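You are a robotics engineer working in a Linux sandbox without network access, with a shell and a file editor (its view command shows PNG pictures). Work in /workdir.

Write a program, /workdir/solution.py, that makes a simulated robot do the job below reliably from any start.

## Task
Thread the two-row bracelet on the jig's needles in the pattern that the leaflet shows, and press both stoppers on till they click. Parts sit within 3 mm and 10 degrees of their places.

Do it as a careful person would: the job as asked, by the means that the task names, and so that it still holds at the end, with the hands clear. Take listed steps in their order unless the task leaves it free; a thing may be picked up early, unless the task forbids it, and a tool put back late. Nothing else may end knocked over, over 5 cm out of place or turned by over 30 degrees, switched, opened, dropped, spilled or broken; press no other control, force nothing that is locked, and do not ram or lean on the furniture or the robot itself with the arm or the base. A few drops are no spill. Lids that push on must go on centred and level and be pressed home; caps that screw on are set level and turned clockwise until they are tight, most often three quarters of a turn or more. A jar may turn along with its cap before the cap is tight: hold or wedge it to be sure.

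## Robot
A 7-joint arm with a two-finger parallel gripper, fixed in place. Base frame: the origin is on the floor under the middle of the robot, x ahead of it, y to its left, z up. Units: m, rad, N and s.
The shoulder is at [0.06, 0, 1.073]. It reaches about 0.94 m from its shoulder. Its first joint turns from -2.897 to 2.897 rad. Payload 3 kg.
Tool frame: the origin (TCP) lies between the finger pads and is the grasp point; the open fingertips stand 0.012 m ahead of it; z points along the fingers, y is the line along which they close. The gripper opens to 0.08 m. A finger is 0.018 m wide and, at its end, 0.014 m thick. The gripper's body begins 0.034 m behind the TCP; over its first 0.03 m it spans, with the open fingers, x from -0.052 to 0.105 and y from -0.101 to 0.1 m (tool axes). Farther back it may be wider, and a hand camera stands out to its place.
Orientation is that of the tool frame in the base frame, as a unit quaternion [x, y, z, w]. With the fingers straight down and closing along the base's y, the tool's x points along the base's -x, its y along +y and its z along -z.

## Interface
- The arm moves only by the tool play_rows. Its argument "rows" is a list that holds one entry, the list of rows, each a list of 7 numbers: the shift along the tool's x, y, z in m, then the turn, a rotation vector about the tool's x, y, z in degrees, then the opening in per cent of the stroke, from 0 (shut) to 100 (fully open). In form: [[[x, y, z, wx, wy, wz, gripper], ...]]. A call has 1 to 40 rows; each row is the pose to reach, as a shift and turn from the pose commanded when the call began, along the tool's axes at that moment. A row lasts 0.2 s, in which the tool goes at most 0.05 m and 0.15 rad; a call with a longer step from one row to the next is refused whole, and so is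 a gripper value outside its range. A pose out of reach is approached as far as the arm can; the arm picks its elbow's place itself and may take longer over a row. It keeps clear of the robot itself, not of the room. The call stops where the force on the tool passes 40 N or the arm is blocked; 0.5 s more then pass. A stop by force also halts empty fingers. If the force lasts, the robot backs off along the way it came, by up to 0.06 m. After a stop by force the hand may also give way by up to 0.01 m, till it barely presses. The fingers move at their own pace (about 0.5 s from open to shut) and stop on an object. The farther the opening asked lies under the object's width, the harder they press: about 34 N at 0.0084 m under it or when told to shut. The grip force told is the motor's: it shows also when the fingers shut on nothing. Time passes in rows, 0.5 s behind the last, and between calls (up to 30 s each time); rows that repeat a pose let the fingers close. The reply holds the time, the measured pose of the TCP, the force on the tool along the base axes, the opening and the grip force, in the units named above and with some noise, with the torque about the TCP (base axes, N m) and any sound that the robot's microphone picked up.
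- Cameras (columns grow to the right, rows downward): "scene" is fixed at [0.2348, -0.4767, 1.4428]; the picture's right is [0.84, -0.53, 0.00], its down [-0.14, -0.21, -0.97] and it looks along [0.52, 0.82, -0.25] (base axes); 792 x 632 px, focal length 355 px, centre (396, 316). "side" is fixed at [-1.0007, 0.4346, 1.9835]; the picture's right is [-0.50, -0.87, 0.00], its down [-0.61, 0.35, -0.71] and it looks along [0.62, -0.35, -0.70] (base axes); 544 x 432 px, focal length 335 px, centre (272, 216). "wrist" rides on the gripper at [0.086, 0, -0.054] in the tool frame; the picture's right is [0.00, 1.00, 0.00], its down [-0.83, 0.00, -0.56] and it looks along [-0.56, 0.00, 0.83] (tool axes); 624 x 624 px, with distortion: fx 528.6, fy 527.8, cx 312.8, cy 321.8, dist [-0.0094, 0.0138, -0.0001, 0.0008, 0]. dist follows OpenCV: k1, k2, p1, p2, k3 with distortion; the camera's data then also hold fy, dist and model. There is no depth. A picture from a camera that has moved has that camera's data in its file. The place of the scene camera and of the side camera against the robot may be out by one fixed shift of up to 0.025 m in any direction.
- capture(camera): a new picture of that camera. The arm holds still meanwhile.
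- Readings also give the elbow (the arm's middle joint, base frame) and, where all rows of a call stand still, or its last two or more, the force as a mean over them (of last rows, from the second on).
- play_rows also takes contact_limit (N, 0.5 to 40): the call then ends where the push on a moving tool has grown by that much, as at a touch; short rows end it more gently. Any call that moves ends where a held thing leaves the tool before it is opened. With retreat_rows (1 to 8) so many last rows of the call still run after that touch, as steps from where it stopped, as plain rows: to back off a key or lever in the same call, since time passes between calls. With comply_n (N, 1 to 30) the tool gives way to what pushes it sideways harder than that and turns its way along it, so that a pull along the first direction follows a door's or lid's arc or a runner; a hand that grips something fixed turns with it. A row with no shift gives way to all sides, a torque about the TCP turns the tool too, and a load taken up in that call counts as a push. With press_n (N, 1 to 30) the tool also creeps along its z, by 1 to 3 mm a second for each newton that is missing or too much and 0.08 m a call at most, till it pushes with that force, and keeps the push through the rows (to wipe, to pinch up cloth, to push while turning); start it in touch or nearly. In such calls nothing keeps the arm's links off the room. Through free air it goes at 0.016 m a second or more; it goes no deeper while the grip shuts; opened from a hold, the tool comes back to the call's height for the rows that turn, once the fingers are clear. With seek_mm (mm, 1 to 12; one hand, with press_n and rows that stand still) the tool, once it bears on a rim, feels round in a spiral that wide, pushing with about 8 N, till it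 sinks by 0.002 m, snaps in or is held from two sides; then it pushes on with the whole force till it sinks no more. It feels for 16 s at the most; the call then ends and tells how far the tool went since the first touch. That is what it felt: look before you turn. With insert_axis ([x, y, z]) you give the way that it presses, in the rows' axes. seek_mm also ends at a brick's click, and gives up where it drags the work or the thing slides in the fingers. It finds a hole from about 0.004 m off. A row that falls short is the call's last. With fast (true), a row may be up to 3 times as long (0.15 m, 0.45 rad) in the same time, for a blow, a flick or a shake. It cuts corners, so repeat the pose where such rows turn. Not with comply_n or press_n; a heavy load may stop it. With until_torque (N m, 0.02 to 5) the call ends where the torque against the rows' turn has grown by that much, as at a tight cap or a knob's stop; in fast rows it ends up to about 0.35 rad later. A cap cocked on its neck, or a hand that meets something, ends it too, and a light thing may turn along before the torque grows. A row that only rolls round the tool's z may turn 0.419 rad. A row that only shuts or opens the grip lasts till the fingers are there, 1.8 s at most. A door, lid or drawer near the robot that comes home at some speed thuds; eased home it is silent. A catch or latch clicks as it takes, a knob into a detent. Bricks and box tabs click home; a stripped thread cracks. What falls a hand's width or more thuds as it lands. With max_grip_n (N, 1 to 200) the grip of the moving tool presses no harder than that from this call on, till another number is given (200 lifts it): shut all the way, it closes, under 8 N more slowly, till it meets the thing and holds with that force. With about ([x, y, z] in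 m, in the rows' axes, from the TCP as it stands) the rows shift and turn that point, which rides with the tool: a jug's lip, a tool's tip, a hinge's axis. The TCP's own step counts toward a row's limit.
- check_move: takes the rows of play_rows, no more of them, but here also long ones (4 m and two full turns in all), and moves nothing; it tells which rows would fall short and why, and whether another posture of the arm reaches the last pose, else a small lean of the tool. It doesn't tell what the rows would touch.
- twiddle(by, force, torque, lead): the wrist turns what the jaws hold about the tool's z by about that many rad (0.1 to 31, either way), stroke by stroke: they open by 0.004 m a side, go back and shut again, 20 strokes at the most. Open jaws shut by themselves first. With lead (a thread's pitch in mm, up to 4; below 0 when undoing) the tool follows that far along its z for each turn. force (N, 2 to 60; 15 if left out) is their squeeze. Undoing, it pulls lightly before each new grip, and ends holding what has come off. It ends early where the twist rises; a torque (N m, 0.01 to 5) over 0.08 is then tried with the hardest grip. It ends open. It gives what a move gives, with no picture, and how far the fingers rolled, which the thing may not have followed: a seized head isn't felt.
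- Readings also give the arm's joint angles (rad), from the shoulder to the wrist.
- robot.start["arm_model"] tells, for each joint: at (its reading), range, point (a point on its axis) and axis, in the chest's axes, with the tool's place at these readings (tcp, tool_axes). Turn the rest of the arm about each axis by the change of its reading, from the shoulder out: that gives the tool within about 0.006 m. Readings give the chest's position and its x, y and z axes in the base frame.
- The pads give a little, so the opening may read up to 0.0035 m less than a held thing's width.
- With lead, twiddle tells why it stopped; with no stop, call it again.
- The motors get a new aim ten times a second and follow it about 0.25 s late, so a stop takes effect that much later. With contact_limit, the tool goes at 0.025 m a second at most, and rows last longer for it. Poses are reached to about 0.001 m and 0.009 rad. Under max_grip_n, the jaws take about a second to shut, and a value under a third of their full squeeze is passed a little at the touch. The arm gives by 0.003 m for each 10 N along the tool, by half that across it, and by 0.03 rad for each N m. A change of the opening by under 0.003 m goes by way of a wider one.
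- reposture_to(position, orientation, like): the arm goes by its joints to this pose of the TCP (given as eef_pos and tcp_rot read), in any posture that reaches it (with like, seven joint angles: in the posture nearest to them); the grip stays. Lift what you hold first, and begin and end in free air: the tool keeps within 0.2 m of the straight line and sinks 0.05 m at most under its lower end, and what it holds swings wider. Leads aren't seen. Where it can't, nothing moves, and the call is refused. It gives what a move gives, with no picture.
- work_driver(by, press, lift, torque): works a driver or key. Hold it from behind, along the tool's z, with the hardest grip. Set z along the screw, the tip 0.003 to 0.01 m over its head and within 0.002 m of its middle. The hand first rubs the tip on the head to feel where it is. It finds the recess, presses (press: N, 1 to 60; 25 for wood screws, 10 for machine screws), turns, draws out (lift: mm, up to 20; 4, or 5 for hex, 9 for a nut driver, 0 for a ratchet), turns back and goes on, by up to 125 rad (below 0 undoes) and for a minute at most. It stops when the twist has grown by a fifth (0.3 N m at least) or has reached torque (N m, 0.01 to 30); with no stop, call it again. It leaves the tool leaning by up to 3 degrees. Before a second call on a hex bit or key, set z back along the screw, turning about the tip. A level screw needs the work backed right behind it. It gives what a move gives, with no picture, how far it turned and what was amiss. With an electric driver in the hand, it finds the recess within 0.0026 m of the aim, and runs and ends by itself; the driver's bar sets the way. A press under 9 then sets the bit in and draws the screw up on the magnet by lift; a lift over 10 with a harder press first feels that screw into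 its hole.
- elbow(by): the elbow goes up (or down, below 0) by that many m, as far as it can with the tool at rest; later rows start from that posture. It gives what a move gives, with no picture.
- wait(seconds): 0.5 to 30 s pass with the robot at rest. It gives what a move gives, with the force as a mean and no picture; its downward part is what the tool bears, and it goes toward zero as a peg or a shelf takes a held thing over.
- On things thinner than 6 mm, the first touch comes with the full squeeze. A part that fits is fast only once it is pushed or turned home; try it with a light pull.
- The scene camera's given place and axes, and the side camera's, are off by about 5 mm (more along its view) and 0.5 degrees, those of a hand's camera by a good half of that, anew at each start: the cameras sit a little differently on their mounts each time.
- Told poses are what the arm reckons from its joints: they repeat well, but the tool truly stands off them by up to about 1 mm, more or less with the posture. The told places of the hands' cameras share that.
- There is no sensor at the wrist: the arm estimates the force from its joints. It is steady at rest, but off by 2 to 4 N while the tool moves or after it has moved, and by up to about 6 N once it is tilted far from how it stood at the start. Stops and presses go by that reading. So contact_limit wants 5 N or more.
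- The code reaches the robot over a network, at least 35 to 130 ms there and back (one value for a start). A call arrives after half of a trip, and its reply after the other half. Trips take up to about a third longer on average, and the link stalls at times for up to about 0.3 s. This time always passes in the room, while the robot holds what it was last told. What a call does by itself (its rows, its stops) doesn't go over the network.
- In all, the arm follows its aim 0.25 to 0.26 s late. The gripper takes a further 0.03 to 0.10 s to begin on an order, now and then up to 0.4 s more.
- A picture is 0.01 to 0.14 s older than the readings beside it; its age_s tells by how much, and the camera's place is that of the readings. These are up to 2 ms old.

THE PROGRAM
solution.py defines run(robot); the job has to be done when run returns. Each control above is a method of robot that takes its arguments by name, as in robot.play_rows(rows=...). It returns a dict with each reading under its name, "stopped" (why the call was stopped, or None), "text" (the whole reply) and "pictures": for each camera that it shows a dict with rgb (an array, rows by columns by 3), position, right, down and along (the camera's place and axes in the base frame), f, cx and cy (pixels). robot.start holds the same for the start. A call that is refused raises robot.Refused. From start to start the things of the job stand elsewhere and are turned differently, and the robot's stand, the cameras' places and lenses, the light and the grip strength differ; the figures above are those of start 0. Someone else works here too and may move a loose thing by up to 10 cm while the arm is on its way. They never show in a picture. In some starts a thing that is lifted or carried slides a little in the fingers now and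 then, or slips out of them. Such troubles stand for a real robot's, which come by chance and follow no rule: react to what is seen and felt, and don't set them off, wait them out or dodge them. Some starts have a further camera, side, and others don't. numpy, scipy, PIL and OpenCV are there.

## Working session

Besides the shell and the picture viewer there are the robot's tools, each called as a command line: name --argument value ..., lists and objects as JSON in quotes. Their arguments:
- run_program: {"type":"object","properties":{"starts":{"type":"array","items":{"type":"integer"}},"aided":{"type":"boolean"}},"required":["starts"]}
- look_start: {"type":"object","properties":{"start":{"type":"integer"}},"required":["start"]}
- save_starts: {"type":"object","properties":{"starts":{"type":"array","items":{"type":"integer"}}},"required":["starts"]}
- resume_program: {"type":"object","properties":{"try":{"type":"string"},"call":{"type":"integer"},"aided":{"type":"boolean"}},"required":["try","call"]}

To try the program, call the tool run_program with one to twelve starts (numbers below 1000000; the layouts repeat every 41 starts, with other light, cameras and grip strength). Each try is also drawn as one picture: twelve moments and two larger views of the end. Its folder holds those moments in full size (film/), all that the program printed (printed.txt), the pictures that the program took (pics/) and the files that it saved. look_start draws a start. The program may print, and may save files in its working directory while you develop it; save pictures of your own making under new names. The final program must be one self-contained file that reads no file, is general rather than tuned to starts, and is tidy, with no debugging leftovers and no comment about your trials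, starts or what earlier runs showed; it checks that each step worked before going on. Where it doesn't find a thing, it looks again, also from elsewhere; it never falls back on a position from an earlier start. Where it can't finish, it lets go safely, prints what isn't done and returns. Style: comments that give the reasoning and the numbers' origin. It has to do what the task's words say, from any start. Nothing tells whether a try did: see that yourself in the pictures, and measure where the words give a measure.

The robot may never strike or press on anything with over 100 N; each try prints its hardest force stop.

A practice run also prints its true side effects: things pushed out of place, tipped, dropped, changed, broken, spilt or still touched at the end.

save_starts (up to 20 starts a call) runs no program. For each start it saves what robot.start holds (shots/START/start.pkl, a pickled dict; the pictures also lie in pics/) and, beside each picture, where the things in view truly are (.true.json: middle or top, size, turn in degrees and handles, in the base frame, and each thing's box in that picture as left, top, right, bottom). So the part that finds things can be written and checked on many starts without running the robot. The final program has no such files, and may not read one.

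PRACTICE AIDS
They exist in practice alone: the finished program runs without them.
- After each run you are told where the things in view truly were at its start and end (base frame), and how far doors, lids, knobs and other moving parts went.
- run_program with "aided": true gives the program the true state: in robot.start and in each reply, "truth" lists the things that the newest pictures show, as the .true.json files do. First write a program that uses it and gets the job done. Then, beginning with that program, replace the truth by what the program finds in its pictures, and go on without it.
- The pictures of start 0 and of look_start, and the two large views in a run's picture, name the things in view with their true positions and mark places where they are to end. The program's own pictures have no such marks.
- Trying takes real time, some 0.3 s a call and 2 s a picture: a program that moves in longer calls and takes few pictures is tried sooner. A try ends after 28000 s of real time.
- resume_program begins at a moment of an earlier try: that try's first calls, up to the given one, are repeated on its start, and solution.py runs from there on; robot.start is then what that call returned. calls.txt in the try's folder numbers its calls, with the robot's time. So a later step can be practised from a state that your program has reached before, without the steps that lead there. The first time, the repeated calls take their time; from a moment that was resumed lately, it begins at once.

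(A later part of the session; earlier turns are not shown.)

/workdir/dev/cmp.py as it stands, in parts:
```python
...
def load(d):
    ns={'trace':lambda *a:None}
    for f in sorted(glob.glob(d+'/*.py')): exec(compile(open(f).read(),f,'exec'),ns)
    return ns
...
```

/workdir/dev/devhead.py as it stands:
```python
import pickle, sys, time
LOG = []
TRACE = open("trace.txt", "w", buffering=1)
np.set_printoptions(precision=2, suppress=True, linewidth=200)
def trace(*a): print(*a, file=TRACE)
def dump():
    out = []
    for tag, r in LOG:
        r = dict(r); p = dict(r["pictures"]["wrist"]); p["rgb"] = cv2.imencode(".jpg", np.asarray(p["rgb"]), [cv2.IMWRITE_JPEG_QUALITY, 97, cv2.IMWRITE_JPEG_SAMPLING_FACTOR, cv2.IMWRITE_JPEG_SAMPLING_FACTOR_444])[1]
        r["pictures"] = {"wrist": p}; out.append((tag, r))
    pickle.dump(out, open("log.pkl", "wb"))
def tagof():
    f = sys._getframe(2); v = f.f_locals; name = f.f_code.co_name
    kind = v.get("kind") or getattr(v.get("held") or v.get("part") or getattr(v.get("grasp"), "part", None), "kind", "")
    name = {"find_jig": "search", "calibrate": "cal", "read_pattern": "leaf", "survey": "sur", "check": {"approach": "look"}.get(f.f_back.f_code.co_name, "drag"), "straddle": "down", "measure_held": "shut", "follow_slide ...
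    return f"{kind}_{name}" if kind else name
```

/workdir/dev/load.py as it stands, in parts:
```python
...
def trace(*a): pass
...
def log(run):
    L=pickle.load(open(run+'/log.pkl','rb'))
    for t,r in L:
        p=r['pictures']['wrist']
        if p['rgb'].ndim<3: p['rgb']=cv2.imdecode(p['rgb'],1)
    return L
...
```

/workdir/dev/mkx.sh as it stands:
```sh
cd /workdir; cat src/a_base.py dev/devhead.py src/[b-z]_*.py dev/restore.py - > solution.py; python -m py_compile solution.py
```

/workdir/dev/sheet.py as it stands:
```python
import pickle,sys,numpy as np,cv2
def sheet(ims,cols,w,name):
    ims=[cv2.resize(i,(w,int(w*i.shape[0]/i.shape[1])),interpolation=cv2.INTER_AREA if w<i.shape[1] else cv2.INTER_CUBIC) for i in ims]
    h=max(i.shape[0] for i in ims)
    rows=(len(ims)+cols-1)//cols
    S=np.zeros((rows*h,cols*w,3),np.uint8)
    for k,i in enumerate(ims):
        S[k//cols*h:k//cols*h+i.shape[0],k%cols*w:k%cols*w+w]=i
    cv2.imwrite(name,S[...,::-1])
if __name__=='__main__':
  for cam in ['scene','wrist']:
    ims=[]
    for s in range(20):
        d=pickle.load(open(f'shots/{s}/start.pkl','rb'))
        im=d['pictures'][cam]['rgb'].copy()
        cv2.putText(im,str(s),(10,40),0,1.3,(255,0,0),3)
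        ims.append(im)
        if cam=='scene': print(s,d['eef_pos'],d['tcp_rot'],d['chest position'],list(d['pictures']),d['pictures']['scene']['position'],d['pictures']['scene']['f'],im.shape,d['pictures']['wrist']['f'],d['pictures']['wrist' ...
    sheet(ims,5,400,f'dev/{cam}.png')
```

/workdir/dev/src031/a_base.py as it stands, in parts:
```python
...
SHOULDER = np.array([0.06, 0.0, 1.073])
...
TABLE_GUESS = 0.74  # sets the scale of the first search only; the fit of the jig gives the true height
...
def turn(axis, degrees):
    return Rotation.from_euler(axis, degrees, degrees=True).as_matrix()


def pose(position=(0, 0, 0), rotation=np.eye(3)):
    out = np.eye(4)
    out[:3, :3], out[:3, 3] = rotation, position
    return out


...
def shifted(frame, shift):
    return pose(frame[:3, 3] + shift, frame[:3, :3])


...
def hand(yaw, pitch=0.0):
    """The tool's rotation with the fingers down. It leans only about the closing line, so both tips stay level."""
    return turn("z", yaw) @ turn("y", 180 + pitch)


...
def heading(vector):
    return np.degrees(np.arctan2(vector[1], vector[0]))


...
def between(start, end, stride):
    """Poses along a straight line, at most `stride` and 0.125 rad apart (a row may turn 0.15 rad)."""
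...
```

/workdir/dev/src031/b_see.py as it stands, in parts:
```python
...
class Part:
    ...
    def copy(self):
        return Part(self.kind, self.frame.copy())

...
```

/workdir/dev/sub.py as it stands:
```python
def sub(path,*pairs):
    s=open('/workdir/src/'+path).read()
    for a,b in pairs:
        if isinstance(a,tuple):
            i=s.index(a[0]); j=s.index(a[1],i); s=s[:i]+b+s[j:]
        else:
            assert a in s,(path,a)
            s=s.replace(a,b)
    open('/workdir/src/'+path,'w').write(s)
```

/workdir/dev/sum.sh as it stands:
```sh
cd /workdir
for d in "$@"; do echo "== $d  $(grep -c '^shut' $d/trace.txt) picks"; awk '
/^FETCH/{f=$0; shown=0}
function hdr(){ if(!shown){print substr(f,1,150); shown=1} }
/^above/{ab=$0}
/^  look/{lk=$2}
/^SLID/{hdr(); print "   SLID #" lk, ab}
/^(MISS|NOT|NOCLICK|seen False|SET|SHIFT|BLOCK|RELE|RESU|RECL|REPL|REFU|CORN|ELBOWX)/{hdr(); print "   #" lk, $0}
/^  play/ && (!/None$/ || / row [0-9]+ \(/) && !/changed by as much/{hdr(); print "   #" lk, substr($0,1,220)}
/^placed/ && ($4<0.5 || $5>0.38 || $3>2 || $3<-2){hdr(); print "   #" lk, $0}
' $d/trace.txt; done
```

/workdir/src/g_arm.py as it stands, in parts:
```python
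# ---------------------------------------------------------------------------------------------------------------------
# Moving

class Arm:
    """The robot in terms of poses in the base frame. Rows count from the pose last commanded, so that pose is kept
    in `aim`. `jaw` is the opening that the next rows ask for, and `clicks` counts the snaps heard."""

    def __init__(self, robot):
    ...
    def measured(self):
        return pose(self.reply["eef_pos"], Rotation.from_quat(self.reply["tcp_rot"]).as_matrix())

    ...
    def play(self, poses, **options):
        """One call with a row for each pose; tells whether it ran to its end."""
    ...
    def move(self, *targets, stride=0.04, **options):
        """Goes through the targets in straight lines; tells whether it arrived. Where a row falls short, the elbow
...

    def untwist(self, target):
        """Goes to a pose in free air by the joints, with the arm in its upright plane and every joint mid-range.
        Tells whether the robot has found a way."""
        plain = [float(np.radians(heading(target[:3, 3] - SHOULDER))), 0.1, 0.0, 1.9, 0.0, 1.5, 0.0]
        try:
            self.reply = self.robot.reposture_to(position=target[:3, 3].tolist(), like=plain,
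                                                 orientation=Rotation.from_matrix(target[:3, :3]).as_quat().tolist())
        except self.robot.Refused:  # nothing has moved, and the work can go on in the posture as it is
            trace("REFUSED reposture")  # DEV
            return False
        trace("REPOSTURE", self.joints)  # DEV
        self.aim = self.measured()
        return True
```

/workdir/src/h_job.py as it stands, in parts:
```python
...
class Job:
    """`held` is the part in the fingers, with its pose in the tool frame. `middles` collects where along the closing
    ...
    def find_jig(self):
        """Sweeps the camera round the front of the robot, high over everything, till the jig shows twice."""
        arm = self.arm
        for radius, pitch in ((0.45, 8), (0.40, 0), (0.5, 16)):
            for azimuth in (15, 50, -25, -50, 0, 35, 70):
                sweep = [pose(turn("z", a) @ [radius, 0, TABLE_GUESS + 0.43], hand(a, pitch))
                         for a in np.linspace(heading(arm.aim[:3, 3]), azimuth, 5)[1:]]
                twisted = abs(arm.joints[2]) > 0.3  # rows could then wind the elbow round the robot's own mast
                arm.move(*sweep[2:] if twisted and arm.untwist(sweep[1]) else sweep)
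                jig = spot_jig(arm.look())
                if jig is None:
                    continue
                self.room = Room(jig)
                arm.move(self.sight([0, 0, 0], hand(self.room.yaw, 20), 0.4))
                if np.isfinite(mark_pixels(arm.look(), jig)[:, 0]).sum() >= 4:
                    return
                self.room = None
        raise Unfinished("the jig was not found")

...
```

```bash
cd /workdir; head -12 runs/040_start86/trace.txt | cut -c1-200; grep -c REFUSED runs/040_start86/trace.txt; for s in 218 150 247 136 220; do head -2 runs/040_start$s/trace.txt | cut -c1-150; done; for s in 89 218 150 247 136 220 137 102 215 98 190; do sh dev/sum.sh runs/040_start$s; done 2>&1 | cut -c1-200 | head -70; cat dev/restore.py; python -c "
import pickle;s=pickle.load(open('shots/86/start.pkl','rb'));print(s['arm_model']);print(s['text'][:1500])"
```

```text
REFUSED reposture
  play 28 [ 434.7  116.5 1170. ] [425.7 397.5 105.3] [-1.4, 0.4, -1.5] 0.0799 2.9  row 5 (row 5: the arm would meet the robot's body; short by 0.008 m and 0.052 rad) None
ELBOW [0.339, -1.318, 0.986, 2.271, 1.014, 1.862, 0.532]
  play 24 [ 434.7  116.5 1170. ] [342.4 422.5  58. ] [-0.5, -0.2, -2.2] 0.0799 6.5  row 8 (row 8: the arm would meet the robot's body; short by 0.015 m and 0.122 rad) None
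ELBOW [-0.211, -1.515, 0.899, 2.014, 1.11, 2.239, -0.562]
  play 18 [ 434.7  116.5 1170. ] [342.  423.3  58.9] [-0.4, 0.6, -1.5] 0.0799 8.4  row 2 (row 2: the arm would meet the robot's body; short by 0.015 m and 0.122 rad) None
  look 0 search [-0.211, -1.515, 0.901, 2.014, 1.112, 2.238, -0.56]
REFUSED reposture
  play 12 [ 289.3  344.7 1170. ] [120.1 287.5  27.7] [-0.4, 0.5, -1.5] 0.0799 11.1  row 1 (row 1: the arm would meet the robot's body; short by 0.027 m and 0.035 rad) None
ELBOW [-0.211, -1.515, 0.901, 2.014, 1.112, 2.238, -0.562]
  play 12 [ 289.3  344.7 1170. ] [120.1 287.5  27.7] [-0.5, 0.6, -1.3] 0.0799 12.8  row 1 (row 1: the arm would meet the robot's body; short by 0.027 m and 0.035 rad) None
ELBOW [-0.211, -1.515, 0.901, 2.014, 1.112, 2.238, -0.562]
21
REPOSTURE [1.103, -0.349, 0.003, 2.161, 0.017, 1.47, 0.108]
  play 10 [ 434.7  116.5 1170. ] [ 0.3  0.2 -0.4] [0.9, 2.3, -1.4] 0.08 5.6   None
REPOSTURE [-0.375, -0.435, 0.016, 2.236, -0.003, 1.478, -0.044]
  play 8 [ 434.7  116.5 1170. ] [ 1.4 -0.4 -1.2] [-0.4, 0.6, -0.4] 0.0801 4.4   None
REPOSTURE [0.592, -0.415, 0.007, 2.22, 0.016, 1.475, 0.059]
  play 4 [ 434.7  116.5 1170. ] [ 0.6 -0.  -0.4] [0.5, 0.4, -0.3] 0.0799 3.2   None
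REPOSTURE [1.025, -0.367, -0.002, 2.175, 0.016, 1.47, 0.105]
  play 8 [ 434.7  116.5 1170. ] [-1.1  1.3 -0.5] [1.6, -0.4, -0.9] 0.08 5.5   None
REPOSTURE [-0.136, -0.445, -0.007, 2.244, -0.003, 1.478, -0.016]
  play 6 [ 434.7  116.5 1170. ] [-0.1  0.3  0.2] [1.8, -2.8, -0.1] 0.0802 3.6   None
== runs/040_start89  20 picks
FETCH cream [-48.06 353.27  11.43] yaw=0 pitch=0 skew=0 w=17 aside=0.0 lift=0 slack=6.0 gap=24.1 body=40 reach=148 cost=0.0
   SLID #32 above [-0.    0.    1.34] 0.0
FETCH orange [101.67 434.54   7.43] yaw=-45 pitch=-16 skew=0 w=17 aside=0.0 lift=0 slack=6.0 gap=39.3 body=19 reach=95 cost=2.2
   #82 CORNERED [-2.864, 0.229, 1.946, 2.552, -0.424, 0.443, 0.213]
FETCH cream [-146.14   -4.33    7.43] yaw=0 pitch=0 skew=0 w=17 aside=0.0 lift=0 slack=6.0 gap=1000.0 body=31 reach=90 cost=0.0
   SLID #87 above [-0.01  0.    1.32] 0.0
== runs/040_start218  20 picks
FETCH teal [  7.49 368.85  11.43] yaw=0 pitch=0 skew=0 w=17 aside=0.0 lift=0 slack=6.0 gap=8.7 body=42 reach=72 cost=0.0
   #24 BLOCK gone [ 0.   -0.2   1.64] 0.09
FETCH teal [  7.36 369.08  11.43] yaw=0 pitch=0 skew=0 w=17 aside=0.0 lift=0 slack=6.0 gap=8.4 body=42 reach=72 cost=0.0
   #65 seen False [  7.36 369.08  11.43] 0.91 0.92 True
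== runs/040_start150  21 picks
FETCH end [-124.41  -78.22    5.  ] yaw=5 pitch=0 skew=0 w=14 aside=0.0 lift=0 slack=6.0 gap=20.3 body=31 reach=50 cost=0.0
   #20 BLOCK gone [-0.    0.07  0.36] -0.01
FETCH spacer [-131.16 -274.27    4.  ] yaw=24 pitch=0 skew=0 w=12 aside=0.0 lift=0 slack=6.0 gap=6.3 body=35 reach=46 cost=0.2
   SLID #39 above [ 0.02 -0.01  2.5 ] 0.7
FETCH spacer [-127.33   84.15    4.  ] yaw=-68 pitch=0 skew=0 w=12 aside=0.0 lift=0 slack=6.0 gap=16.0 body=28 reach=99 cost=0.4
   #52   play 1 [475.  -55.6 755.6] [ 0.2 -0.1  0.7] [0.5, 1.1, -0.9] 0.0114 282.4   stopped in row 1: the force on the tool passed its limit at 40 N (the readings are from after the stop); the comman
FETCH end [-124.15  -79.22    5.  ] yaw=5 pitch=0 skew=0 w=14 aside=0.0 lift=0 slack=6.0 gap=1000.0 body=24 reach=50 cost=0.0
   #106 seen False [-124.15  -79.22    5.  ] 0.85 0.96 True
FETCH end [-158.5 -130.5    5. ] yaw=5 pitch=16 skew=0 w=14 aside=-4.5 lift=0 slack=6.0 gap=1000.0 body=37 reach=23 cost=1.7
   #109   play 15 [ 504.3 -206.5  937.4] [ 94.7  39.8 133.7] [0.8, 0.2, -0.5] 0.0 615.2   stopped in row 8: the held thing left the tool; the commanded pose is now the measured one
   #109 RELEASED by itself end
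FETCH end [-124.03 -129.07    8.17] yaw=107 pitch=-25 skew=0 w=39 aside=6.0 lift=0 slack=6.0 gap=0.7 body=12 reach=19 cost=6.4
   #117 SET DOWN end [   2.34 -253.22   18.32] 0.0
FETCH stopper [ 31.1  -97.98   7.  ] yaw=0 pitch=0 skew=0 w=14 aside=0.0 lift=0 slack=6.0 gap=28.9 body=25 reach=123 cost=0.1
   SLID #126 above [0.01 0.   1.86] 0.0
== runs/040_start247  20 picks
FETCH spacer [-131.09 -262.27    4.  ] yaw=-6 pitch=0 skew=0 w=12 aside=0.0 lift=0 slack=6.0 gap=13.6 body=35 reach=95 cost=0.1
   #48 BLOCK gone [-0.   -0.55 -1.45] 0.03
FETCH spacer [-131.9  -262.61    4.  ] yaw=-7 pitch=0 skew=0 w=12 aside=0.0 lift=0 slack=6.0 gap=14.4 body=35 reach=95 cost=0.1
   #89 seen False [-131.9  -262.61    4.  ] 0.91 0.87 True
   #89 RESURVEY spacer
== runs/040_start136  20 picks
== runs/040_start220  20 picks
FETCH orange [-142.07  258.56    7.43] yaw=-60 pitch=0 skew=0 w=17 aside=0.0 lift=0 slack=6.0 gap=5.6 body=38 reach=58 cost=0.3
   SLID #55 above [-0.    0.    1.35] 0.0
== runs/040_start137  20 picks
FETCH end [  58.05 -249.88    9.  ] yaw=-93 pitch=0 skew=0 w=14 aside=0.0 lift=0 slack=6.0 gap=6.7 body=40 reach=132 cost=0.5
   #18 BLOCK gone [ 0.   -0.38 -0.64] 0.08
FETCH end [  57.98 -249.33    9.  ] yaw=-93 pitch=0 skew=0 w=14 aside=0.0 lift=0 slack=6.0 gap=6.7 body=40 reach=132 cost=0.5
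   #19 seen False [  57.98 -249.33    9.  ] 0.93 0.96 True
FETCH teal [-127.4    10.83    7.43] yaw=40 pitch=0 skew=0 w=17 aside=0.0 lift=0 slack=6.0 gap=1000.0 body=25 reach=81 cost=0.2
   #104 RESURVEY end
== runs/040_start102  20 picks
== runs/040_start215  20 picks
FETCH end [  39.05 -305.77    9.  ] yaw=17 pitch=0 skew=0 w=14 aside=0.0 lift=0 slack=6.0 gap=12.4 body=30 reach=70 cost=0.1
   #18 BLOCK gone [-0.   -0.6   1.12] -0.01
FETCH end [  38.56 -305.89    9.  ] yaw=17 pitch=0 skew=0 w=14 aside=0.0 lift=0 slack=6.0 gap=12.8 body=30 reach=71 cost=0.1
   #19 seen False [  38.56 -305.89    9.  ] 0.95 0.97 True
== runs/040_start98  20 picks
FETCH cream [-136.43  114.41    7.43] yaw=-0 pitch=0 skew=0 w=17 aside=0.0 lift=0 slack=6.0 gap=48.7 body=38 reach=143 cost=0.0
   #38 BLOCK gone [ 0.   -0.28  1.32] 0.02
FETCH spacer [ 113.51 -199.56    4.  ] yaw=-49 pitch=0 skew=-10 w=12 aside=9.0 lift=0 slack=4.0 gap=4.3 body=26 reach=122 cost=2.3
   #78 SHIFT orange [-90.05 191.44  11.43] [25.98 15.    0.  ]
== runs/040_start190  20 picks
FETCH spacer [-149.46 -190.09    4.  ] yaw=-45 pitch=0 skew=0 w=12 aside=0.0 lift=0 slack=6.0 gap=22.2 body=35 reach=131 cost=0.3
   #33 BLOCK gone [ 0.   -0.6   0.26] 0.02
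FETCH spacer [ 122.35 -218.03    4.  ] yaw=-61 pitch=0 skew=0 w=12 aside=0.0 lift=0 slack=6.0 gap=11.7 body=27 reach=97 cost=0.3
   SLID #52 above [ 0.01 -0.01  1.42] 0.6
FETCH spacer [-149.91 -189.95    4.  ] yaw=-44 pitch=0 skew=0 w=12 aside=0.0 lift=0 slack=6.0 gap=22.4 body=35 reach=131 cost=0.3
   #89 seen False [-149.91 -189.95    4.  ] 0.88 0.87 True
   #89 RESURVEY spacer
FETCH cream [163.49 225.88   7.43] yaw=-110 pitch=-8 skew=0 w=17 aside=0.0 lift=0 slack=6.0 gap=1000.0 body=22 reach=55 cost=1.4
   #106 SHIFT teal [ 63.22 378.25  11.43] [-30.   0.   0.]


def restore(robot, run, index):
    L = pickle.load(open(f"/workdir/runs/{run}/log.pkl", "rb"))
    job = Job(robot)
    head, r = L[0][1], L[index][1]
    job.room = Room(head["jig"], head["white"]); job.room.trays = head["trays"]
    LOG.append(("head", {**r, **{k: head[k] for k in ("jig", "white", "trays")}, "pictures": {"wrist": {**r["pictures"]["wrist"], "rgb": cv2.imdecode(r["pictures"]["wrist"]["rgb"], 1)}}}))
    job.arm.fix = r["fix"]
    job.arm.mount = inverse(r["aim"]) @ View({**r["pictures"]["wrist"], "rgb": np.zeros((8, 8, 3))}).told
    job.arm.mounts = [job.arm.mount] * 20
    job.arm.jaw = robot.start["opening"]
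    return job


def true_near(point):
    things = LOG[-1][1].get("truth") or []
    things = things["things"] if isinstance(things, dict) else things
    return min(things, key=lambda t: np.linalg.norm(np.array(t["centre"]) - point)) if things else None
{'at': [1.10706, -0.70389, 0.84107, 2.41763, 0.52726, 1.2809, 1.64794], 'range': [[-2.86234, 2.86234], [-1.72788, 1.72788], [-2.86234, 2.86234], [0.10472, 3.03687], [-2.86234, 2.86234], [-0.57596, 3.12414], [-3.64774, 2.07694]], 'point': [[0.06, 0.0, 0.0], [0.06, 0.0, 0.0], [-0.0315, -0.1829, 0.2409], [-0.0677, -0.1179, 0.2765], [-0.1391, 0.2661, 0.2353], [-0.1391, 0.2661, 0.2353], [-0.1459, 0.3539, 0.1283]], 'axis': [[0.0, 0.0, 1.0], [-0.8944, 0.4473, 0.0], [-0.2895, -0.5788, 0.7624], [-0.8505, -0.21, -0.4823], [-0.0741, 0.9556, -0.2853], [-0.997, -0.0773, -0.0001], [0.0, 0.0005, -1.0]], 'slides': [False, False, False, False, False, False, False], 'tcp': [-0.1459, 0.354, 0.0283], 'tool_axes': [[-1.0, -0.0003, 0.0], [-0.0003, 1.0, 0.0005], [0.0, 0.0005, -1.0]]}
clock: 0.0
eef_pos: [-0.1461, 0.354, 1.1014]
tcp_rot: [0.0, 1.0, 0.0, 0.0]
ft_force: [0.0, 0.0, 0.0]
wrist_torque: [0.0, 0.0, 0.0]
opening: 0.0799
grasp_force: 0.0
joint angles: [1.107, -0.703, 0.841, 2.417, 0.527, 1.281, 1.648]
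elbow: [-0.0678, -0.118, 1.35]
chest position: [0.0001, 0.0, 1.0731]
chest axes: [[1.0, 0.0, 0.0], [0.0, 1.0, 0.0], [0.0, 0.0, 1.0]]
```

```bash
cd /workdir; python - <<'E'
import cv2,numpy as np,json
ims=[]
for s in (86,2,247,150):
    b=cv2.imread(f'shots/{s}/pics/000_side.png'); a=cv2.imread(f'shots/{s}/pics/000_scene.png')
    print(s,json.load(open(f'shots/{s}/pics/000_scene.json'))['position'], json.load(open(f'shots/{s}/pics/000_side.json'))['position'] if b is not None else None)
    if b is None: b=a
    ims.append(cv2.resize(b,(800,635),interpolation=cv2.INTER_CUBIC))
cv2.imwrite('dev/a.png',np.vstack([np.hstack(ims[:2]),np.hstack(ims[2:])]))
E
```

```text
86 [0.4036, -0.6275, 1.4328] [0.6174, -1.2595, 1.8275]
2 [0.3886, -0.6276, 1.4364] [0.6079, -1.0839, 1.9642]
247 [0.0671, -0.4839, 1.2738] [-0.343, -1.2778, 1.8646]
150 [0.0678, 0.4812, 1.2781] [-0.0042, 1.1171, 2.1786]
```

View /workdir/dev/a.png

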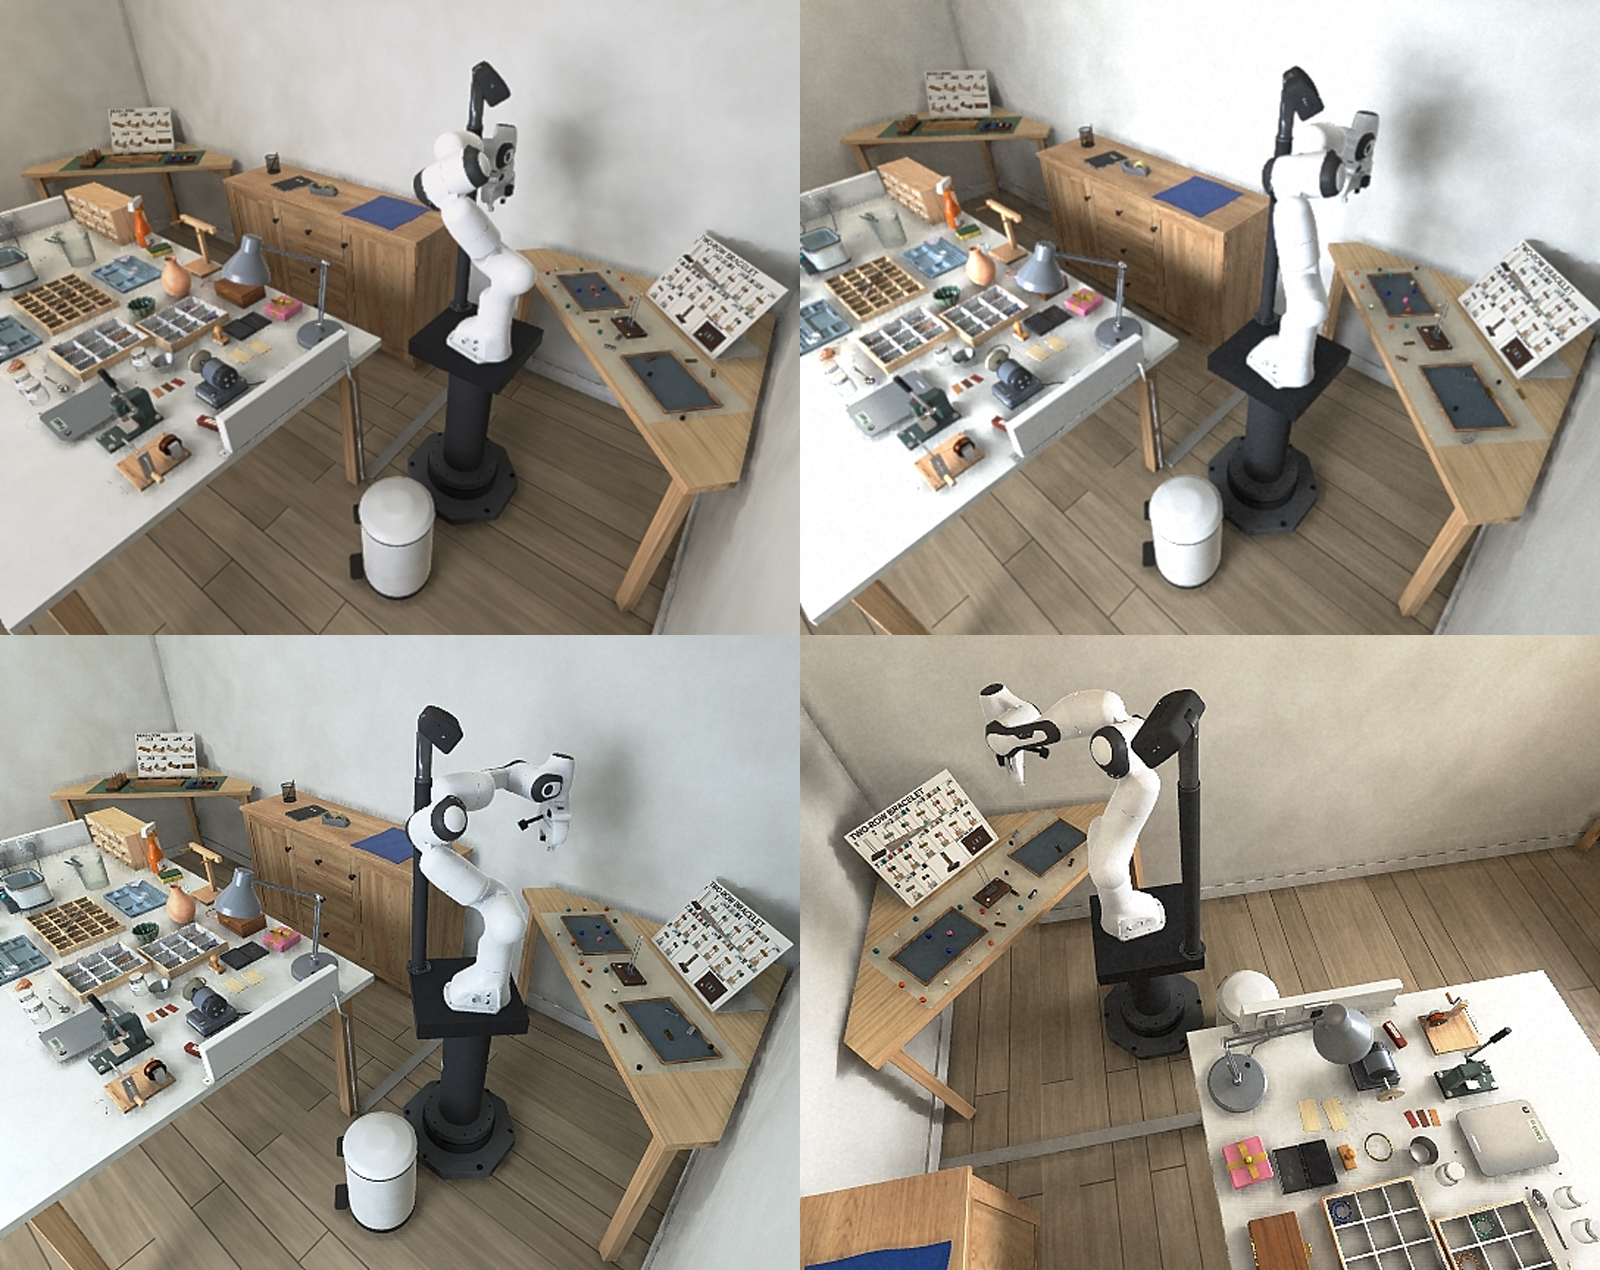

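```bash
cd /workdir; cat > /tmp/p.py <<'E'
exec(open('dev/sub.py').read())
s=open('src/g_arm.py').read()
i=s.index('    def untwist(self, target):')
s=s[:i]+'''    def reposture(self, target, joints):
        """Goes to a pose in free air by the joints; tells whether the robot has found a way. If not, nothing moves."""
        try:
            self.reply = self.robot.reposture_to(position=target[:3, 3].tolist(), like=list(map(float, joints)),
                                                 orientation=Rotation.from_matrix(target[:3, :3]).as_quat().tolist())
        except self.robot.Refused as why:  # DEV
            trace("REFUSED reposture", why)  # DEV
            return False  # DEV
        except self.robot.Refused:
            return False
        trace("REPOSTURE", self.joints, self.reply["stopped"])  # DEV
        self.aim = self.measured()
        return True

    def untwist(self, target):
        return self.reposture(target, [np.radians(heading(target[:3, 3] - SHOULDER)), *PLAIN[1:]])

    def tool_at(self, joints):
        """The tool's pose at these joint angles, by the robot's arm model."""
        model = self.robot.start["arm_model"]
        frame = pose(model["tcp"], np.transpose(model["tool_axes"]))
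        for point, axis, angle in [*zip(model["point"], model["axis"], np.subtract(joints, model["at"]))][::-1]:
            spin = Rotation.from_rotvec(np.multiply(axis, angle)).as_matrix()
            frame = pose(point - spin @ point, spin) @ frame
        return shifted(frame, self.robot.start["chest position"])

    def unhook(self):
        """Brings the forearm from behind the robot's camera mast to the front: the elbow is stretched till the arm
        points up, the arm turns, and the elbow bends again. Three steps each keep the tool near its straight lines."""
        for goal in ([*self.joints[:3], 0.6, *self.joints[4:]], [*PLAIN[:3], 0.6, *PLAIN[4:]], PLAIN):
            for joints in np.linspace(self.joints, goal, 4)[1:]:
                if not self.reposture(self.tool_at(joints), joints):
                    return
'''
s=s.replace('''# Moving

''','''# Moving

PLAIN = [0.0, -0.4, 0.0, 2.2, 0.0, 1.45, 0.0]  # joint angles: facing front, elbow up, untwisted, fingers down


''')
open('src/g_arm.py','w').write(s)
sub('h_job.py',(('        arm = self.arm\n        for radius, pitch in ((0.45','                jig = spot_jig'),
'''        arm = self.arm

        def stand(azimuth, radius, pitch):
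            return pose(turn("z", azimuth) @ [radius, 0, TABLE_GUESS + 0.43], hand(azimuth, pitch))

        # The arm may start twisted beside the robot's camera mast, where rows would wind it further, or even behind it.
        if not arm.untwist(stand(0.6 * heading(arm.aim[:3, 3]), 0.45, 8)) and arm.aim[0, 3] < SHOULDER[0]:
            arm.unhook()
        for radius, pitch in ((0.45, 8), (0.40, 0), (0.5, 16)):
            for azimuth in (15, 50, -25, -50, 0, 35, 70):
                arm.move(*[stand(a, radius, pitch) for a in np.linspace(heading(arm.aim[:3, 3]), azimuth, 5)[1:]])
'''))
E
python /tmp/p.py; cat > dev/startonly.py <<'E'
def run(robot):
    job = Job(robot)
    try:
        job.find_jig(); print("jig", job.room.jig[:3, 3].round(3), job.arm.joints)
    finally:
        dump()
E
sh dev/mkx.sh < dev/startonly.py
```

```text
(no output)
```

run_program --starts '[86]' --aided true

```text
start 86: the program crashed; ended at 130 s after 149 calls; force stops 0; side effects: none; picture: runs/041_start86/film.png
truly, at the start (base frame, m): end bar middle [0.396, 0.324, 0.745], turned 85.0 degrees; teal barrel bead middle [0.175, 0.408, 0.747], turned 4.0 degrees; cream barrel bead middle [0.342, 0.475, 0.747], turned -30.0 degrees; spacer bar middle [0.519, 0.263, 0.748], turned 64.0 degrees; cream barrel bead middle [0.074, 0.523, 0.747], turned 78.0 degrees; orange barrel bead middle [0.281, 0.742, 0.747], turned -69.0 degrees; spacer bar middle [0.699, 0.314, 0.744], turned 98.0 degrees; orange barrel bead middle [0.009, 0.605, 0.747], turned -45.0 degrees; teal barrel bead middle [0.331, 0.315, 0.747], turned 133.0 degrees; spacer bar middle [0.629, 0.339, 0.744], turned -141.0 degrees; orange barrel bead middle [0.208, 0.588, 0.751],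 turned 139.0 degrees; cream barrel bead middle [0.028, 0.654, 0.747], turned 144.0 degrees; spacer bar middle [0.291, 0.373, 0.744], turned -139.0 degrees; cream barrel bead middle [0.224, 0.39, 0.747], turned -106.0 degrees; end bar middle [0.388, 0.25, 0.745], turned 9.0 degrees; bead stopper middle [0.664, 0.039, 0.747], turned -39.0 degrees
truly, at the end (base frame, m): end bar middle [0.396, 0.324, 0.745], turned 85.0 degrees; teal barrel bead middle [0.175, 0.408, 0.747], turned 4.0 degrees; cream barrel bead middle [0.342, 0.475, 0.747], turned -30.0 degrees; spacer bar middle [0.519, 0.263, 0.748], turned 64.0 degrees; cream barrel bead middle [0.074, 0.523, 0.747], turned 78.0 degrees; orange barrel bead middle [0.281, 0.742, 0.747], turned -69.0 degrees; spacer bar middle [0.699, 0.314, 0.744], turned 98.0 degrees; orange barrel bead middle [0.009, 0.605, 0.747], turned -45.0 degrees; teal barrel bead middle [0.114, 0.722, 0.747], turned -41.0 degrees; orange barrel bead middle [0.356, 0.61, 0.747], turned -10.0 degrees; spacer bar middle [0.629, 0.339, 0.744], turned -141.0 degrees; orange barrel bead middle [0.208, 0.588, 0.751], turned 139.0 degrees; cream barrel bead middle [0.028, 0.654, 0.747], turned 144.0 degrees; spacer bar middle [0.291, 0.373, 0.744], turned -139.0 degrees; cream barrel bead middle [0.224, 0.39, 0.747], turned -106.0 degrees; teal barrel bead middle [0.215, 0.77, 0.747], turned -154.0 degrees
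Traceback (most recent call last):
  File "solution.py", line 1674, in run
    job.find_jig(); print("jig", job.room.jig[:3, 3].round(3), job.arm.joints)
    ~~~~~~~~~~~~^^
  File "solution.py", line 1273, in find_jig
    raise Unfinished("the jig was not found")
<run_path>.Unfinished: the jig was not found
```

```bash
cd /workdir; head -16 runs/041_start86/trace.txt | cut -c1-420
```

```text
REFUSED reposture it found no way there; nothing moved
REFUSED reposture it found no way there; nothing moved
  play 28 [ 434.7  116.5 1170. ] [426.4 397.4 105.3] [-1.2, 0.6, -1.4] 0.0799 3.0  row 5 (row 5: the arm would meet the robot's body; short by 0.008 m and 0.052 rad) None
ELBOW [0.34, -1.319, 0.986, 2.271, 1.014, 1.862, 0.532]
  play 24 [ 434.7  116.5 1170. ] [340.6 422.5  58.2] [-0.9, -0.2, -1.1] 0.0799 6.7  row 8 (row 8: the arm would meet the robot's body; short by 0.014 m and 0.105 rad) None
ELBOW [-0.199, -1.494, 0.911, 2.014, 1.096, 2.222, -0.56]
  play 18 [ 434.7  116.5 1170. ] [339.5 423.4  58.3] [-0.4, -0.1, -1.3] 0.0799 8.5  row 2 (row 2: the arm would meet the robot's body; short by 0.013 m and 0.105 rad) None
  look 0 search [-0.201, -1.491, 0.915, 2.012, 1.096, 2.218, -0.567]
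  play 12 [ 289.3  344.7 1170. ] [118.  286.3  27.2] [-0.4, 0.0, -1.4] 0.0799 11.3  row 1 (row 1: the arm would meet the robot's body; short by 0.027 m and 0.035 rad) None
ELBOW [-0.201, -1.491, 0.915, 2.012, 1.096, 2.218, -0.567]
  play 12 [ 289.3  344.7 1170. ] [118.  286.3  27.2] [-0.3, 0.2, -1.2] 0.0799 12.9  row 1 (row 1: the arm would meet the robot's body; short by 0.027 m and 0.035 rad) None
ELBOW [-0.201, -1.491, 0.915, 2.012, 1.096, 2.218, -0.567]
  play 12 [ 289.3  344.7 1170. ] [118.  286.3  27.2] [-0.2, 0.2, -1.3] 0.0799 14.6  row 1 (row 1: the arm would meet the robot's body; short by 0.027 m and 0.035 rad) None
  look 1 search [-0.201, -1.491, 0.915, 2.012, 1.096, 2.218, -0.567]
  play 24 [ 407.8 -190.2 1170. ] [633.6 392.2  99.6] [-0.3, 0.4, -0.9] 0.0799 17.3  row 1 (row 1: the arm would meet the robot's body; short by 0.037 m and 0.035 rad) None
ELBOW [-0.201, -1.491, 0.915, 2.012, 1.096, 2.218, -0.567]
```

```bash
cd /workdir; cat > /tmp/t.py <<'E'
exec(open('dev/load.py').read())
class R: start=pickle.load(open('shots/86/start.pkl','rb'))
a=Arm(R)
print(a.tool_at(a.joints)[:3], a.measured()[:3],sep='\n')
L=pickle.load(open('runs/041_start86/log.pkl','rb'))
r=L[0][1]; print(a.tool_at(r['joint angles'])[:3], r['eef_pos'])
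for j4 in (2.1,1.8,1.2,0.6): print(j4,a.tool_at([*a.joints[:3],j4,*a.joints[4:]])[:3,2:].T.ravel())
# mast from two cameras
import json
def ray(cam,s,px):
    d=json.load(open(f'shots/{s}/pics/000_{cam}.json')); 
    v=np.array(d['along'])+np.array(d['right'])*(px[0]-d['cx'])/d['f']+np.array(d['down'])*(px[1]-d['cy'])/d['f']
    return np.array(d['position']),v/np.linalg.norm(v)
def tri(*rays):
    A=sum(np.eye(3)-np.outer(v,v) for p,v in rays); b=sum((np.eye(3)-np.outer(v,v))@p for p,v in rays); return np.linalg.solve(A,b)
k=544/800
print('foot',tri(ray('side',86,(459*k,308*k)),ray('side',247,(421*k,(966-635)*k)),ray('side',150,((1190-800)*k,(950-635)*k))))
print('top',tri(ray('side',86,(481*k,64*k)),ray('side',247,(432*k,(707-635)*k)),ray('side',150,((1190-800)*k,(692-635)*k))))
E
python /tmp/t.py
```

```text
[[-1.   -0.   -0.   -0.15]
 [-0.    1.    0.    0.35]
 [ 0.    0.   -1.    1.1 ]]
[[-1.    0.    0.   -0.15]
 [ 0.    1.    0.    0.35]
 [ 0.    0.   -1.    1.1 ]]
[[-0.25 -0.97 -0.03 -0.01]
 [-0.96  0.25 -0.12  0.44]
 [ 0.12 -0.   -0.99  1.16]] [-0.0076, 0.4363, 1.1594]
2.1 [-0.09  0.26 -0.96 -0.23  0.38  1.24]
1.8 [-0.2   0.47 -0.86 -0.31  0.36  1.38]
1.2 [-0.47  0.73 -0.5  -0.41  0.2   1.63]
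0.6 [-0.71  0.7  -0.04 -0.41 -0.09  1.76]
foot [-0.16  0.16  0.75]
top [-0.16  0.14  1.61]
```

```bash
cd /workdir; cat > /tmp/x.py <<'E'
def run(robot):
    job = Job(robot); arm = job.arm
    try:
        j = np.array(arm.joints)
        for j4 in (2.2, 2.0, 1.8, 1.5, 1.2, 0.9):
            q = j.copy(); q[3] = j4
            ok = arm.reposture(arm.tool_at(q), q)
            if not ok:
                ok = arm.play(between(arm.aim, arm.tool_at(q), 0.04))
            trace(j4, ok, arm.joints, arm.reply["elbow"])
        arm.unhook()
        trace(arm.joints)
    finally:
        dump()
E
sh dev/mkx.sh < /tmp/x.py
```

```text
(no output)
```

run_program --starts '[86]' --aided true

```text
start 86: the program ran to its end; ended at 20 s after 18 calls; force stops 0; side effects: none; picture: runs/042_start86/film.png
truly, at the start (base frame, m): end bar middle [0.396, 0.324, 0.745], turned 85.0 degrees; teal barrel bead middle [0.175, 0.408, 0.747], turned 4.0 degrees; cream barrel bead middle [0.342, 0.475, 0.747], turned -30.0 degrees; spacer bar middle [0.519, 0.263, 0.748], turned 64.0 degrees; cream barrel bead middle [0.074, 0.523, 0.747], turned 78.0 degrees; orange barrel bead middle [0.281, 0.742, 0.747], turned -69.0 degrees; spacer bar middle [0.699, 0.314, 0.744], turned 98.0 degrees; orange barrel bead middle [0.009, 0.605, 0.747], turned -45.0 degrees; teal barrel bead middle [0.331, 0.315, 0.747], turned 133.0 degrees; spacer bar middle [0.629, 0.339, 0.744], turned -141.0 degrees; orange barrel bead middle [0.208, 0.588, 0.751], turned 139.0 degrees; cream barrel bead middle [0.028, 0.654, 0.747], turned 144.0 degrees; spacer bar middle [0.291, 0.373, 0.744], turned -139.0 degrees; cream barrel bead middle [0.224, 0.39, 0.747], turned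 -106.0 degrees; end bar middle [0.388, 0.25, 0.745], turned 9.0 degrees; bead stopper middle [0.664, 0.039, 0.747], turned -39.0 degrees
truly, at the end (base frame, m): end bar middle [0.396, 0.324, 0.745], turned 85.0 degrees; spacer bar middle [0.519, 0.263, 0.748], turned 64.0 degrees; spacer bar middle [0.699, 0.314, 0.744], turned 98.0 degrees; spacer bar middle [0.629, 0.339, 0.744], turned -141.0 degrees; spacer bar middle [0.291, 0.373, 0.744], turned -139.0 degrees; end bar middle [0.388, 0.25, 0.745], turned 9.0 degrees; bead stopper middle [0.664, 0.039, 0.747], turned -39.0 degrees; bead stopper middle [0.537, 0.179, 0.751], turned -148.0 degrees
```

```bash
cd /workdir; cat runs/042_start86/trace.txt | cut -c1-220
```

```text
REPOSTURE [1.107, -0.7, 0.841, 2.196, 0.522, 1.285, 1.651] None
2.2 True [1.107, -0.7, 0.841, 2.196, 0.522, 1.285, 1.651] [-0.0669, -0.1169, 1.3499]
REFUSED reposture it found no way there; nothing moved
  play 3 [-258.7  382.4 1288.4] [-35.9 -28.3  49.9] [0.4, -0.2, -1.4] 0.0799 2.1  row 2 (row 2: the arm would meet the robot's body; short by 0.032 m and 0.07 rad) None
2.0 False [1.117, -0.709, 0.831, 2.135, 0.529, 1.281, 1.646] [-0.0671, -0.12, 1.349]
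REFUSED reposture it found no way there; nothing moved
  play 5 [-306.8  364.1 1381.3] [-90.3 -84.  121.6] [-0.2, -0.1, -1.0] 0.0799 3.0  row 1 (row 1: the arm would meet the robot's body; short by 0.035 m and 0.07 rad) None
1.8 False [1.117, -0.709, 0.831, 2.135, 0.529, 1.281, 1.646] [-0.0659, -0.1199, 1.3491]
REFUSED reposture it found no way there; nothing moved
  play 9 [-366.1  299.8 1514. ] [-164.6 -196.9  203.7] [-0.1, -0.1, -1.0] 0.0799 3.8  row 1 (row 1: the arm would meet the robot's body; short by 0.036 m and 0.07 rad) None
1.5 False [1.117, -0.709, 0.831, 2.135, 0.529, 1.281, 1.646] [-0.0659, -0.1199, 1.3491]
REPOSTURE [1.098, -0.705, 0.84, 1.194, 0.536, 1.29, 1.646] None
1.2 True [1.098, -0.705, 0.84, 1.194, 0.536, 1.29, 1.646] [-0.0691, -0.1171, 1.3491]
REPOSTURE [1.093, -0.698, 0.845, 0.881, 0.534, 1.297, 1.649] None
0.9 True [1.093, -0.698, 0.845, 0.881, 0.534, 1.297, 1.649] [-0.0691, -0.115, 1.3499]
REPOSTURE [1.089, -0.695, 0.848, 0.784, 0.534, 1.297, 1.648] None
REPOSTURE [1.072, -0.686, 0.859, 0.66, 0.529, 1.314, 1.656] None
REPOSTURE [1.096, -0.7, 0.846, 0.604, 0.531, 1.293, 1.651] None
REPOSTURE [0.709, -0.586, 0.569, 0.569, 0.372, 1.365, 1.098] None
REPOSTURE [0.365, -0.494, 0.286, 0.592, 0.171, 1.401, 0.548] None
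REPOSTURE [0.021, -0.394, -0.002, 0.586, -0.014, 1.459, 0.002] None
REPOSTURE [0.019, -0.393, -0.002, 1.119, -0.014, 1.459, 0.005] None
REPOSTURE [0.017, -0.403, -0.009, 1.669, -0.007, 1.447, 0.003] None
REPOSTURE [0.014, -0.401, -0.012, 2.201, -0.003, 1.45, 0.005] None
[0.014, -0.401, -0.012, 2.201, -0.003, 1.45, 0.005]
```

```bash
cd /workdir; cat > /tmp/p.py <<'E'
exec(open('dev/sub.py').read())
sub('g_arm.py',('''        points up, the arm turns, and the elbow bends again. Three steps each keep the tool near its straight lines."""''',
'''        points up, the arm turns, and the elbow bends again. Short steps keep the tool near its straight lines; one
        that would end in the mast is refused, and the next goes round it."""'''),
('''            for joints in np.linspace(self.joints, goal, 4)[1:]:
                if not self.reposture(self.tool_at(joints), joints):
                    return
''','''            for joints in np.linspace(self.joints, goal, 5)[1:]:
                self.reposture(self.tool_at(joints), joints)
'''))
E
python /tmp/p.py; sh dev/mkx.sh < dev/startonly.py
```

```text
(no output)
```

run_program --starts '[86,213,171]' --aided true

```text
start 86: the program ran to its end; ended at 27 s after 22 calls; force stops 0; side effects: none; picture: runs/043_start86/film.png
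truly, at the start (base frame, m): end bar middle [0.396, 0.324, 0.745], turned 85.0 degrees; teal barrel bead middle [0.175, 0.408, 0.747], turned 4.0 degrees; cream barrel bead middle [0.342, 0.475, 0.747], turned -30.0 degrees; spacer bar middle [0.519, 0.263, 0.748], turned 64.0 degrees; cream barrel bead middle [0.074, 0.523, 0.747], turned 78.0 degrees; orange barrel bead middle [0.281, 0.742, 0.747], turned -69.0 degrees; spacer bar middle [0.699, 0.314, 0.744], turned 98.0 degrees; orange barrel bead middle [0.009, 0.605, 0.747], turned -45.0 degrees; teal barrel bead middle [0.331, 0.315, 0.747], turned 133.0 degrees; spacer bar middle [0.629, 0.339, 0.744], turned -141.0 degrees; orange barrel bead middle [0.208, 0.588, 0.751], turned 139.0 degrees; cream barrel bead middle [0.028, 0.654, 0.747], turned 144.0 degrees; spacer bar middle [0.291, 0.373, 0.744], turned -139.0 degrees; cream barrel bead middle [0.224, 0.39, 0.747], turned -106.0 degrees; end bar middle [0.388, 0.25, 0.745], turned 9.0 degrees; bead stopper middle [0.664, 0.039, 0.747], turned -39.0 degrees
truly, at the end (base frame, m): end bar middle [0.396, 0.324, 0.745], turned 85.0 degrees; teal barrel bead middle [0.175, 0.408, 0.747], turned 4.0 degrees; cream barrel bead middle [0.342, 0.475, 0.747], turned -30.0 degrees; spacer bar middle [0.519, 0.263, 0.748], turned 64.0 degrees; spacer bar middle [0.699, 0.314, 0.744], turned 98.0 degrees; teal barrel bead middle [0.331, 0.315, 0.747], turned 133.0 degrees; orange barrel bead middle [0.356, 0.61, 0.747], turned -10.0 degrees; spacer bar middle [0.629, 0.339, 0.744], turned -141.0 degrees; spacer bar middle [0.291, 0.373, 0.744], turned -139.0 degrees; cream barrel bead middle [0.224, 0.39, 0.747], turned -106.0 degrees; end bar middle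 [0.388, 0.25, 0.745], turned 9.0 degrees; leaflet middle [0.606, 0.606, 0.873], turned -45.0 degrees; pink barrel bead middle [0.242, 0.541, 0.751], turned -45.0 degrees; barrel bead tray middle [0.208, 0.575, 0.745], turned -45.0 degrees; two-hole bar tray middle [0.591, 0.192, 0.745], turned -45.0 degrees
jig [0.41 0.41 0.74] [0.422, 0.229, 0.471, 1.801, -0.066, 1.487, 0.129]

start 213: the program ran to its end; ended at 17 s after 11 calls; force stops 0; side effects: none; picture: runs/043_start213/film.png
truly, at the start (base frame, m): end bar middle [0.523, 0.388, 0.745], turned -152.0 degrees; teal barrel bead middle [-0.001, 0.487, 0.747], turned -82.0 degrees; cream barrel bead middle [0.006, 0.63, 0.751], turned -130.0 degrees; spacer bar middle [0.208, 0.397, 0.744], turned 133.0 degrees; cream barrel bead middle [0.248, 0.327, 0.747], turned -125.0 degrees; orange barrel bead middle [0.173, 0.476, 0.747], turned 162.0 degrees; spacer bar middle [0.147, 0.33, 0.744], turned 179.0 degrees; orange barrel bead middle [0.089, 0.42, 0.747], turned 40.0 degrees; teal barrel bead middle [0.043, 0.841, 0.747], turned 178.0 degrees; teal barrel bead middle [0.203, 0.284, 0.747], turned -90.0 degrees; orange barrel bead middle [0.206, 0.662, 0.747], turned 124.0 degrees; spacer bar middle [0.478, 0.216, 0.748], turned -10.0 degrees; orange barrel bead middle [0.077, 0.501, 0.751], turned 88.0 degrees; cream barrel bead middle [-0.112, 0.709, 0.747], turned 39.0 degrees; spacer bar middle [0.504, 0.159, 0.748], turned 165.0 degrees; cream barrel bead middle [0.144, 0.394, 0.747], turned 40.0 degrees
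truly, at the end (base frame, m): end bar middle [0.523, 0.388, 0.745], turned -152.0 degrees; teal barrel bead middle [-0.001, 0.487, 0.747], turned -82.0 degrees; spacer bar middle [0.208, 0.397, 0.744], turned 133.0 degrees; cream barrel bead middle [0.248, 0.327, 0.747], turned -125.0 degrees; orange barrel bead middle [0.173, 0.476, 0.747], turned 162.0 degrees; spacer bar middle [0.147, 0.33, 0.744], turned 179.0 degrees; orange barrel bead middle [0.089, 0.42, 0.747], turned 40.0 degrees; teal barrel bead middle [0.043, 0.841, 0.747], turned 178.0 degrees; teal barrel bead middle [0.203, 0.284, 0.747], turned -90.0 degrees; orange barrel bead middle [0.206, 0.662, 0.747], turned 124.0 degrees; spacer bar middle [0.478, 0.216, 0.748], turned -10.0 degrees; orange barrel bead middle [0.077, 0.501, 0.751], turned 88.0 degrees; spacer bar middle [0.504, 0.159, 0.748], turned 165.0 degrees; cream barrel bead middle [0.144, 0.394, 0.747], turned 40.0 degrees; teal barrel bead middle [0.19, 0.521, 0.747], turned -158.0 degrees; end bar middle [0.513, 0.267, 0.749], turned 136.0 degrees
jig [0.26 0.46 0.74] [1.11, 0.059, 0.005, 1.995, 0.113, 1.415, 0.297]

start 171: the program ran to its end; ended at 21 s after 13 calls; force stops 0; side effects: none; picture: runs/043_start171/film.png
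truly, at the start (base frame, m): end bar middle [0.18, -0.642, 0.749], turned 140.0 degrees; teal barrel bead middle [0.677, -0.064, 0.747], turned 149.0 degrees; cream barrel bead middle [0.462, -0.11, 0.747], turned 95.0 degrees; spacer bar middle [0.344, -0.473, 0.744], turned 146.0 degrees; cream barrel bead middle [0.623, -0.123, 0.751], turned 17.0 degrees; orange barrel bead middle [0.786, -0.172, 0.747], turned 67.0 degrees; spacer bar middle [0.277, -0.765, 0.744], turned -57.0 degrees; orange barrel bead middle [0.434, -0.273, 0.747], turned 86.0 degrees; teal barrel bead middle [0.358, -0.318, 0.747], turned -26.0 degrees; teal barrel bead middle [0.339, -0.375, 0.747], turned 136.0 degrees; orange barrel bead middle [0.589, -0.002, 0.747], turned 0.0 degrees; spacer bar middle [0.274, -0.37, 0.744], turned 171.0 degrees; orange barrel bead middle [0.688, -0.322, 0.747], turned 16.0 degrees; cream barrel bead middle [0.3, -0.305, 0.747], turned 22.0 degrees; spacer bar middle [0.153, -0.429, 0.744], turned 70.0 degrees; cream barrel bead middle [0.405, -0.334, 0.747], turned 134.0 degrees
truly, at the end (base frame, m): end bar middle [0.18, -0.642, 0.749], turned 140.0 degrees; spacer bar middle [0.344, -0.473, 0.744], turned 146.0 degrees; spacer bar middle [0.277, -0.765, 0.744], turned -57.0 degrees; orange barrel bead middle [0.434, -0.273, 0.747], turned 86.0 degrees; teal barrel bead middle [0.358, -0.318, 0.747], turned -26.0 degrees; teal barrel bead middle [0.339, -0.375, 0.747], turned 136.0 degrees; spacer bar middle [0.274, -0.37, 0.744], turned 171.0 degrees; orange barrel bead middle [0.688, -0.322, 0.747], turned 16.0 degrees; cream barrel bead middle [0.3, -0.305, 0.747], turned 22.0 degrees; spacer bar middle [0.153, -0.429, 0.744], turned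 70.0 degrees; cream barrel bead middle [0.405, -0.334, 0.747], turned 134.0 degrees; end bar middle [0.339, -0.7, 0.745], turned -2.0 degrees; bead stopper middle [0.215, -0.469, 0.751], turned 147.0 degrees; bead stopper middle [0.231, -0.355, 0.747], turned -89.0 degrees; leaflet middle [0.606, -0.606, 0.873], turned -135.0 degrees; pink barrel bead middle [0.541, -0.242, 0.751], turned -135.0 degrees
jig [ 0.41 -0.4   0.74] [-0.686, 0.194, -0.18, 1.82, 0.003, 1.48, -0.086]
```

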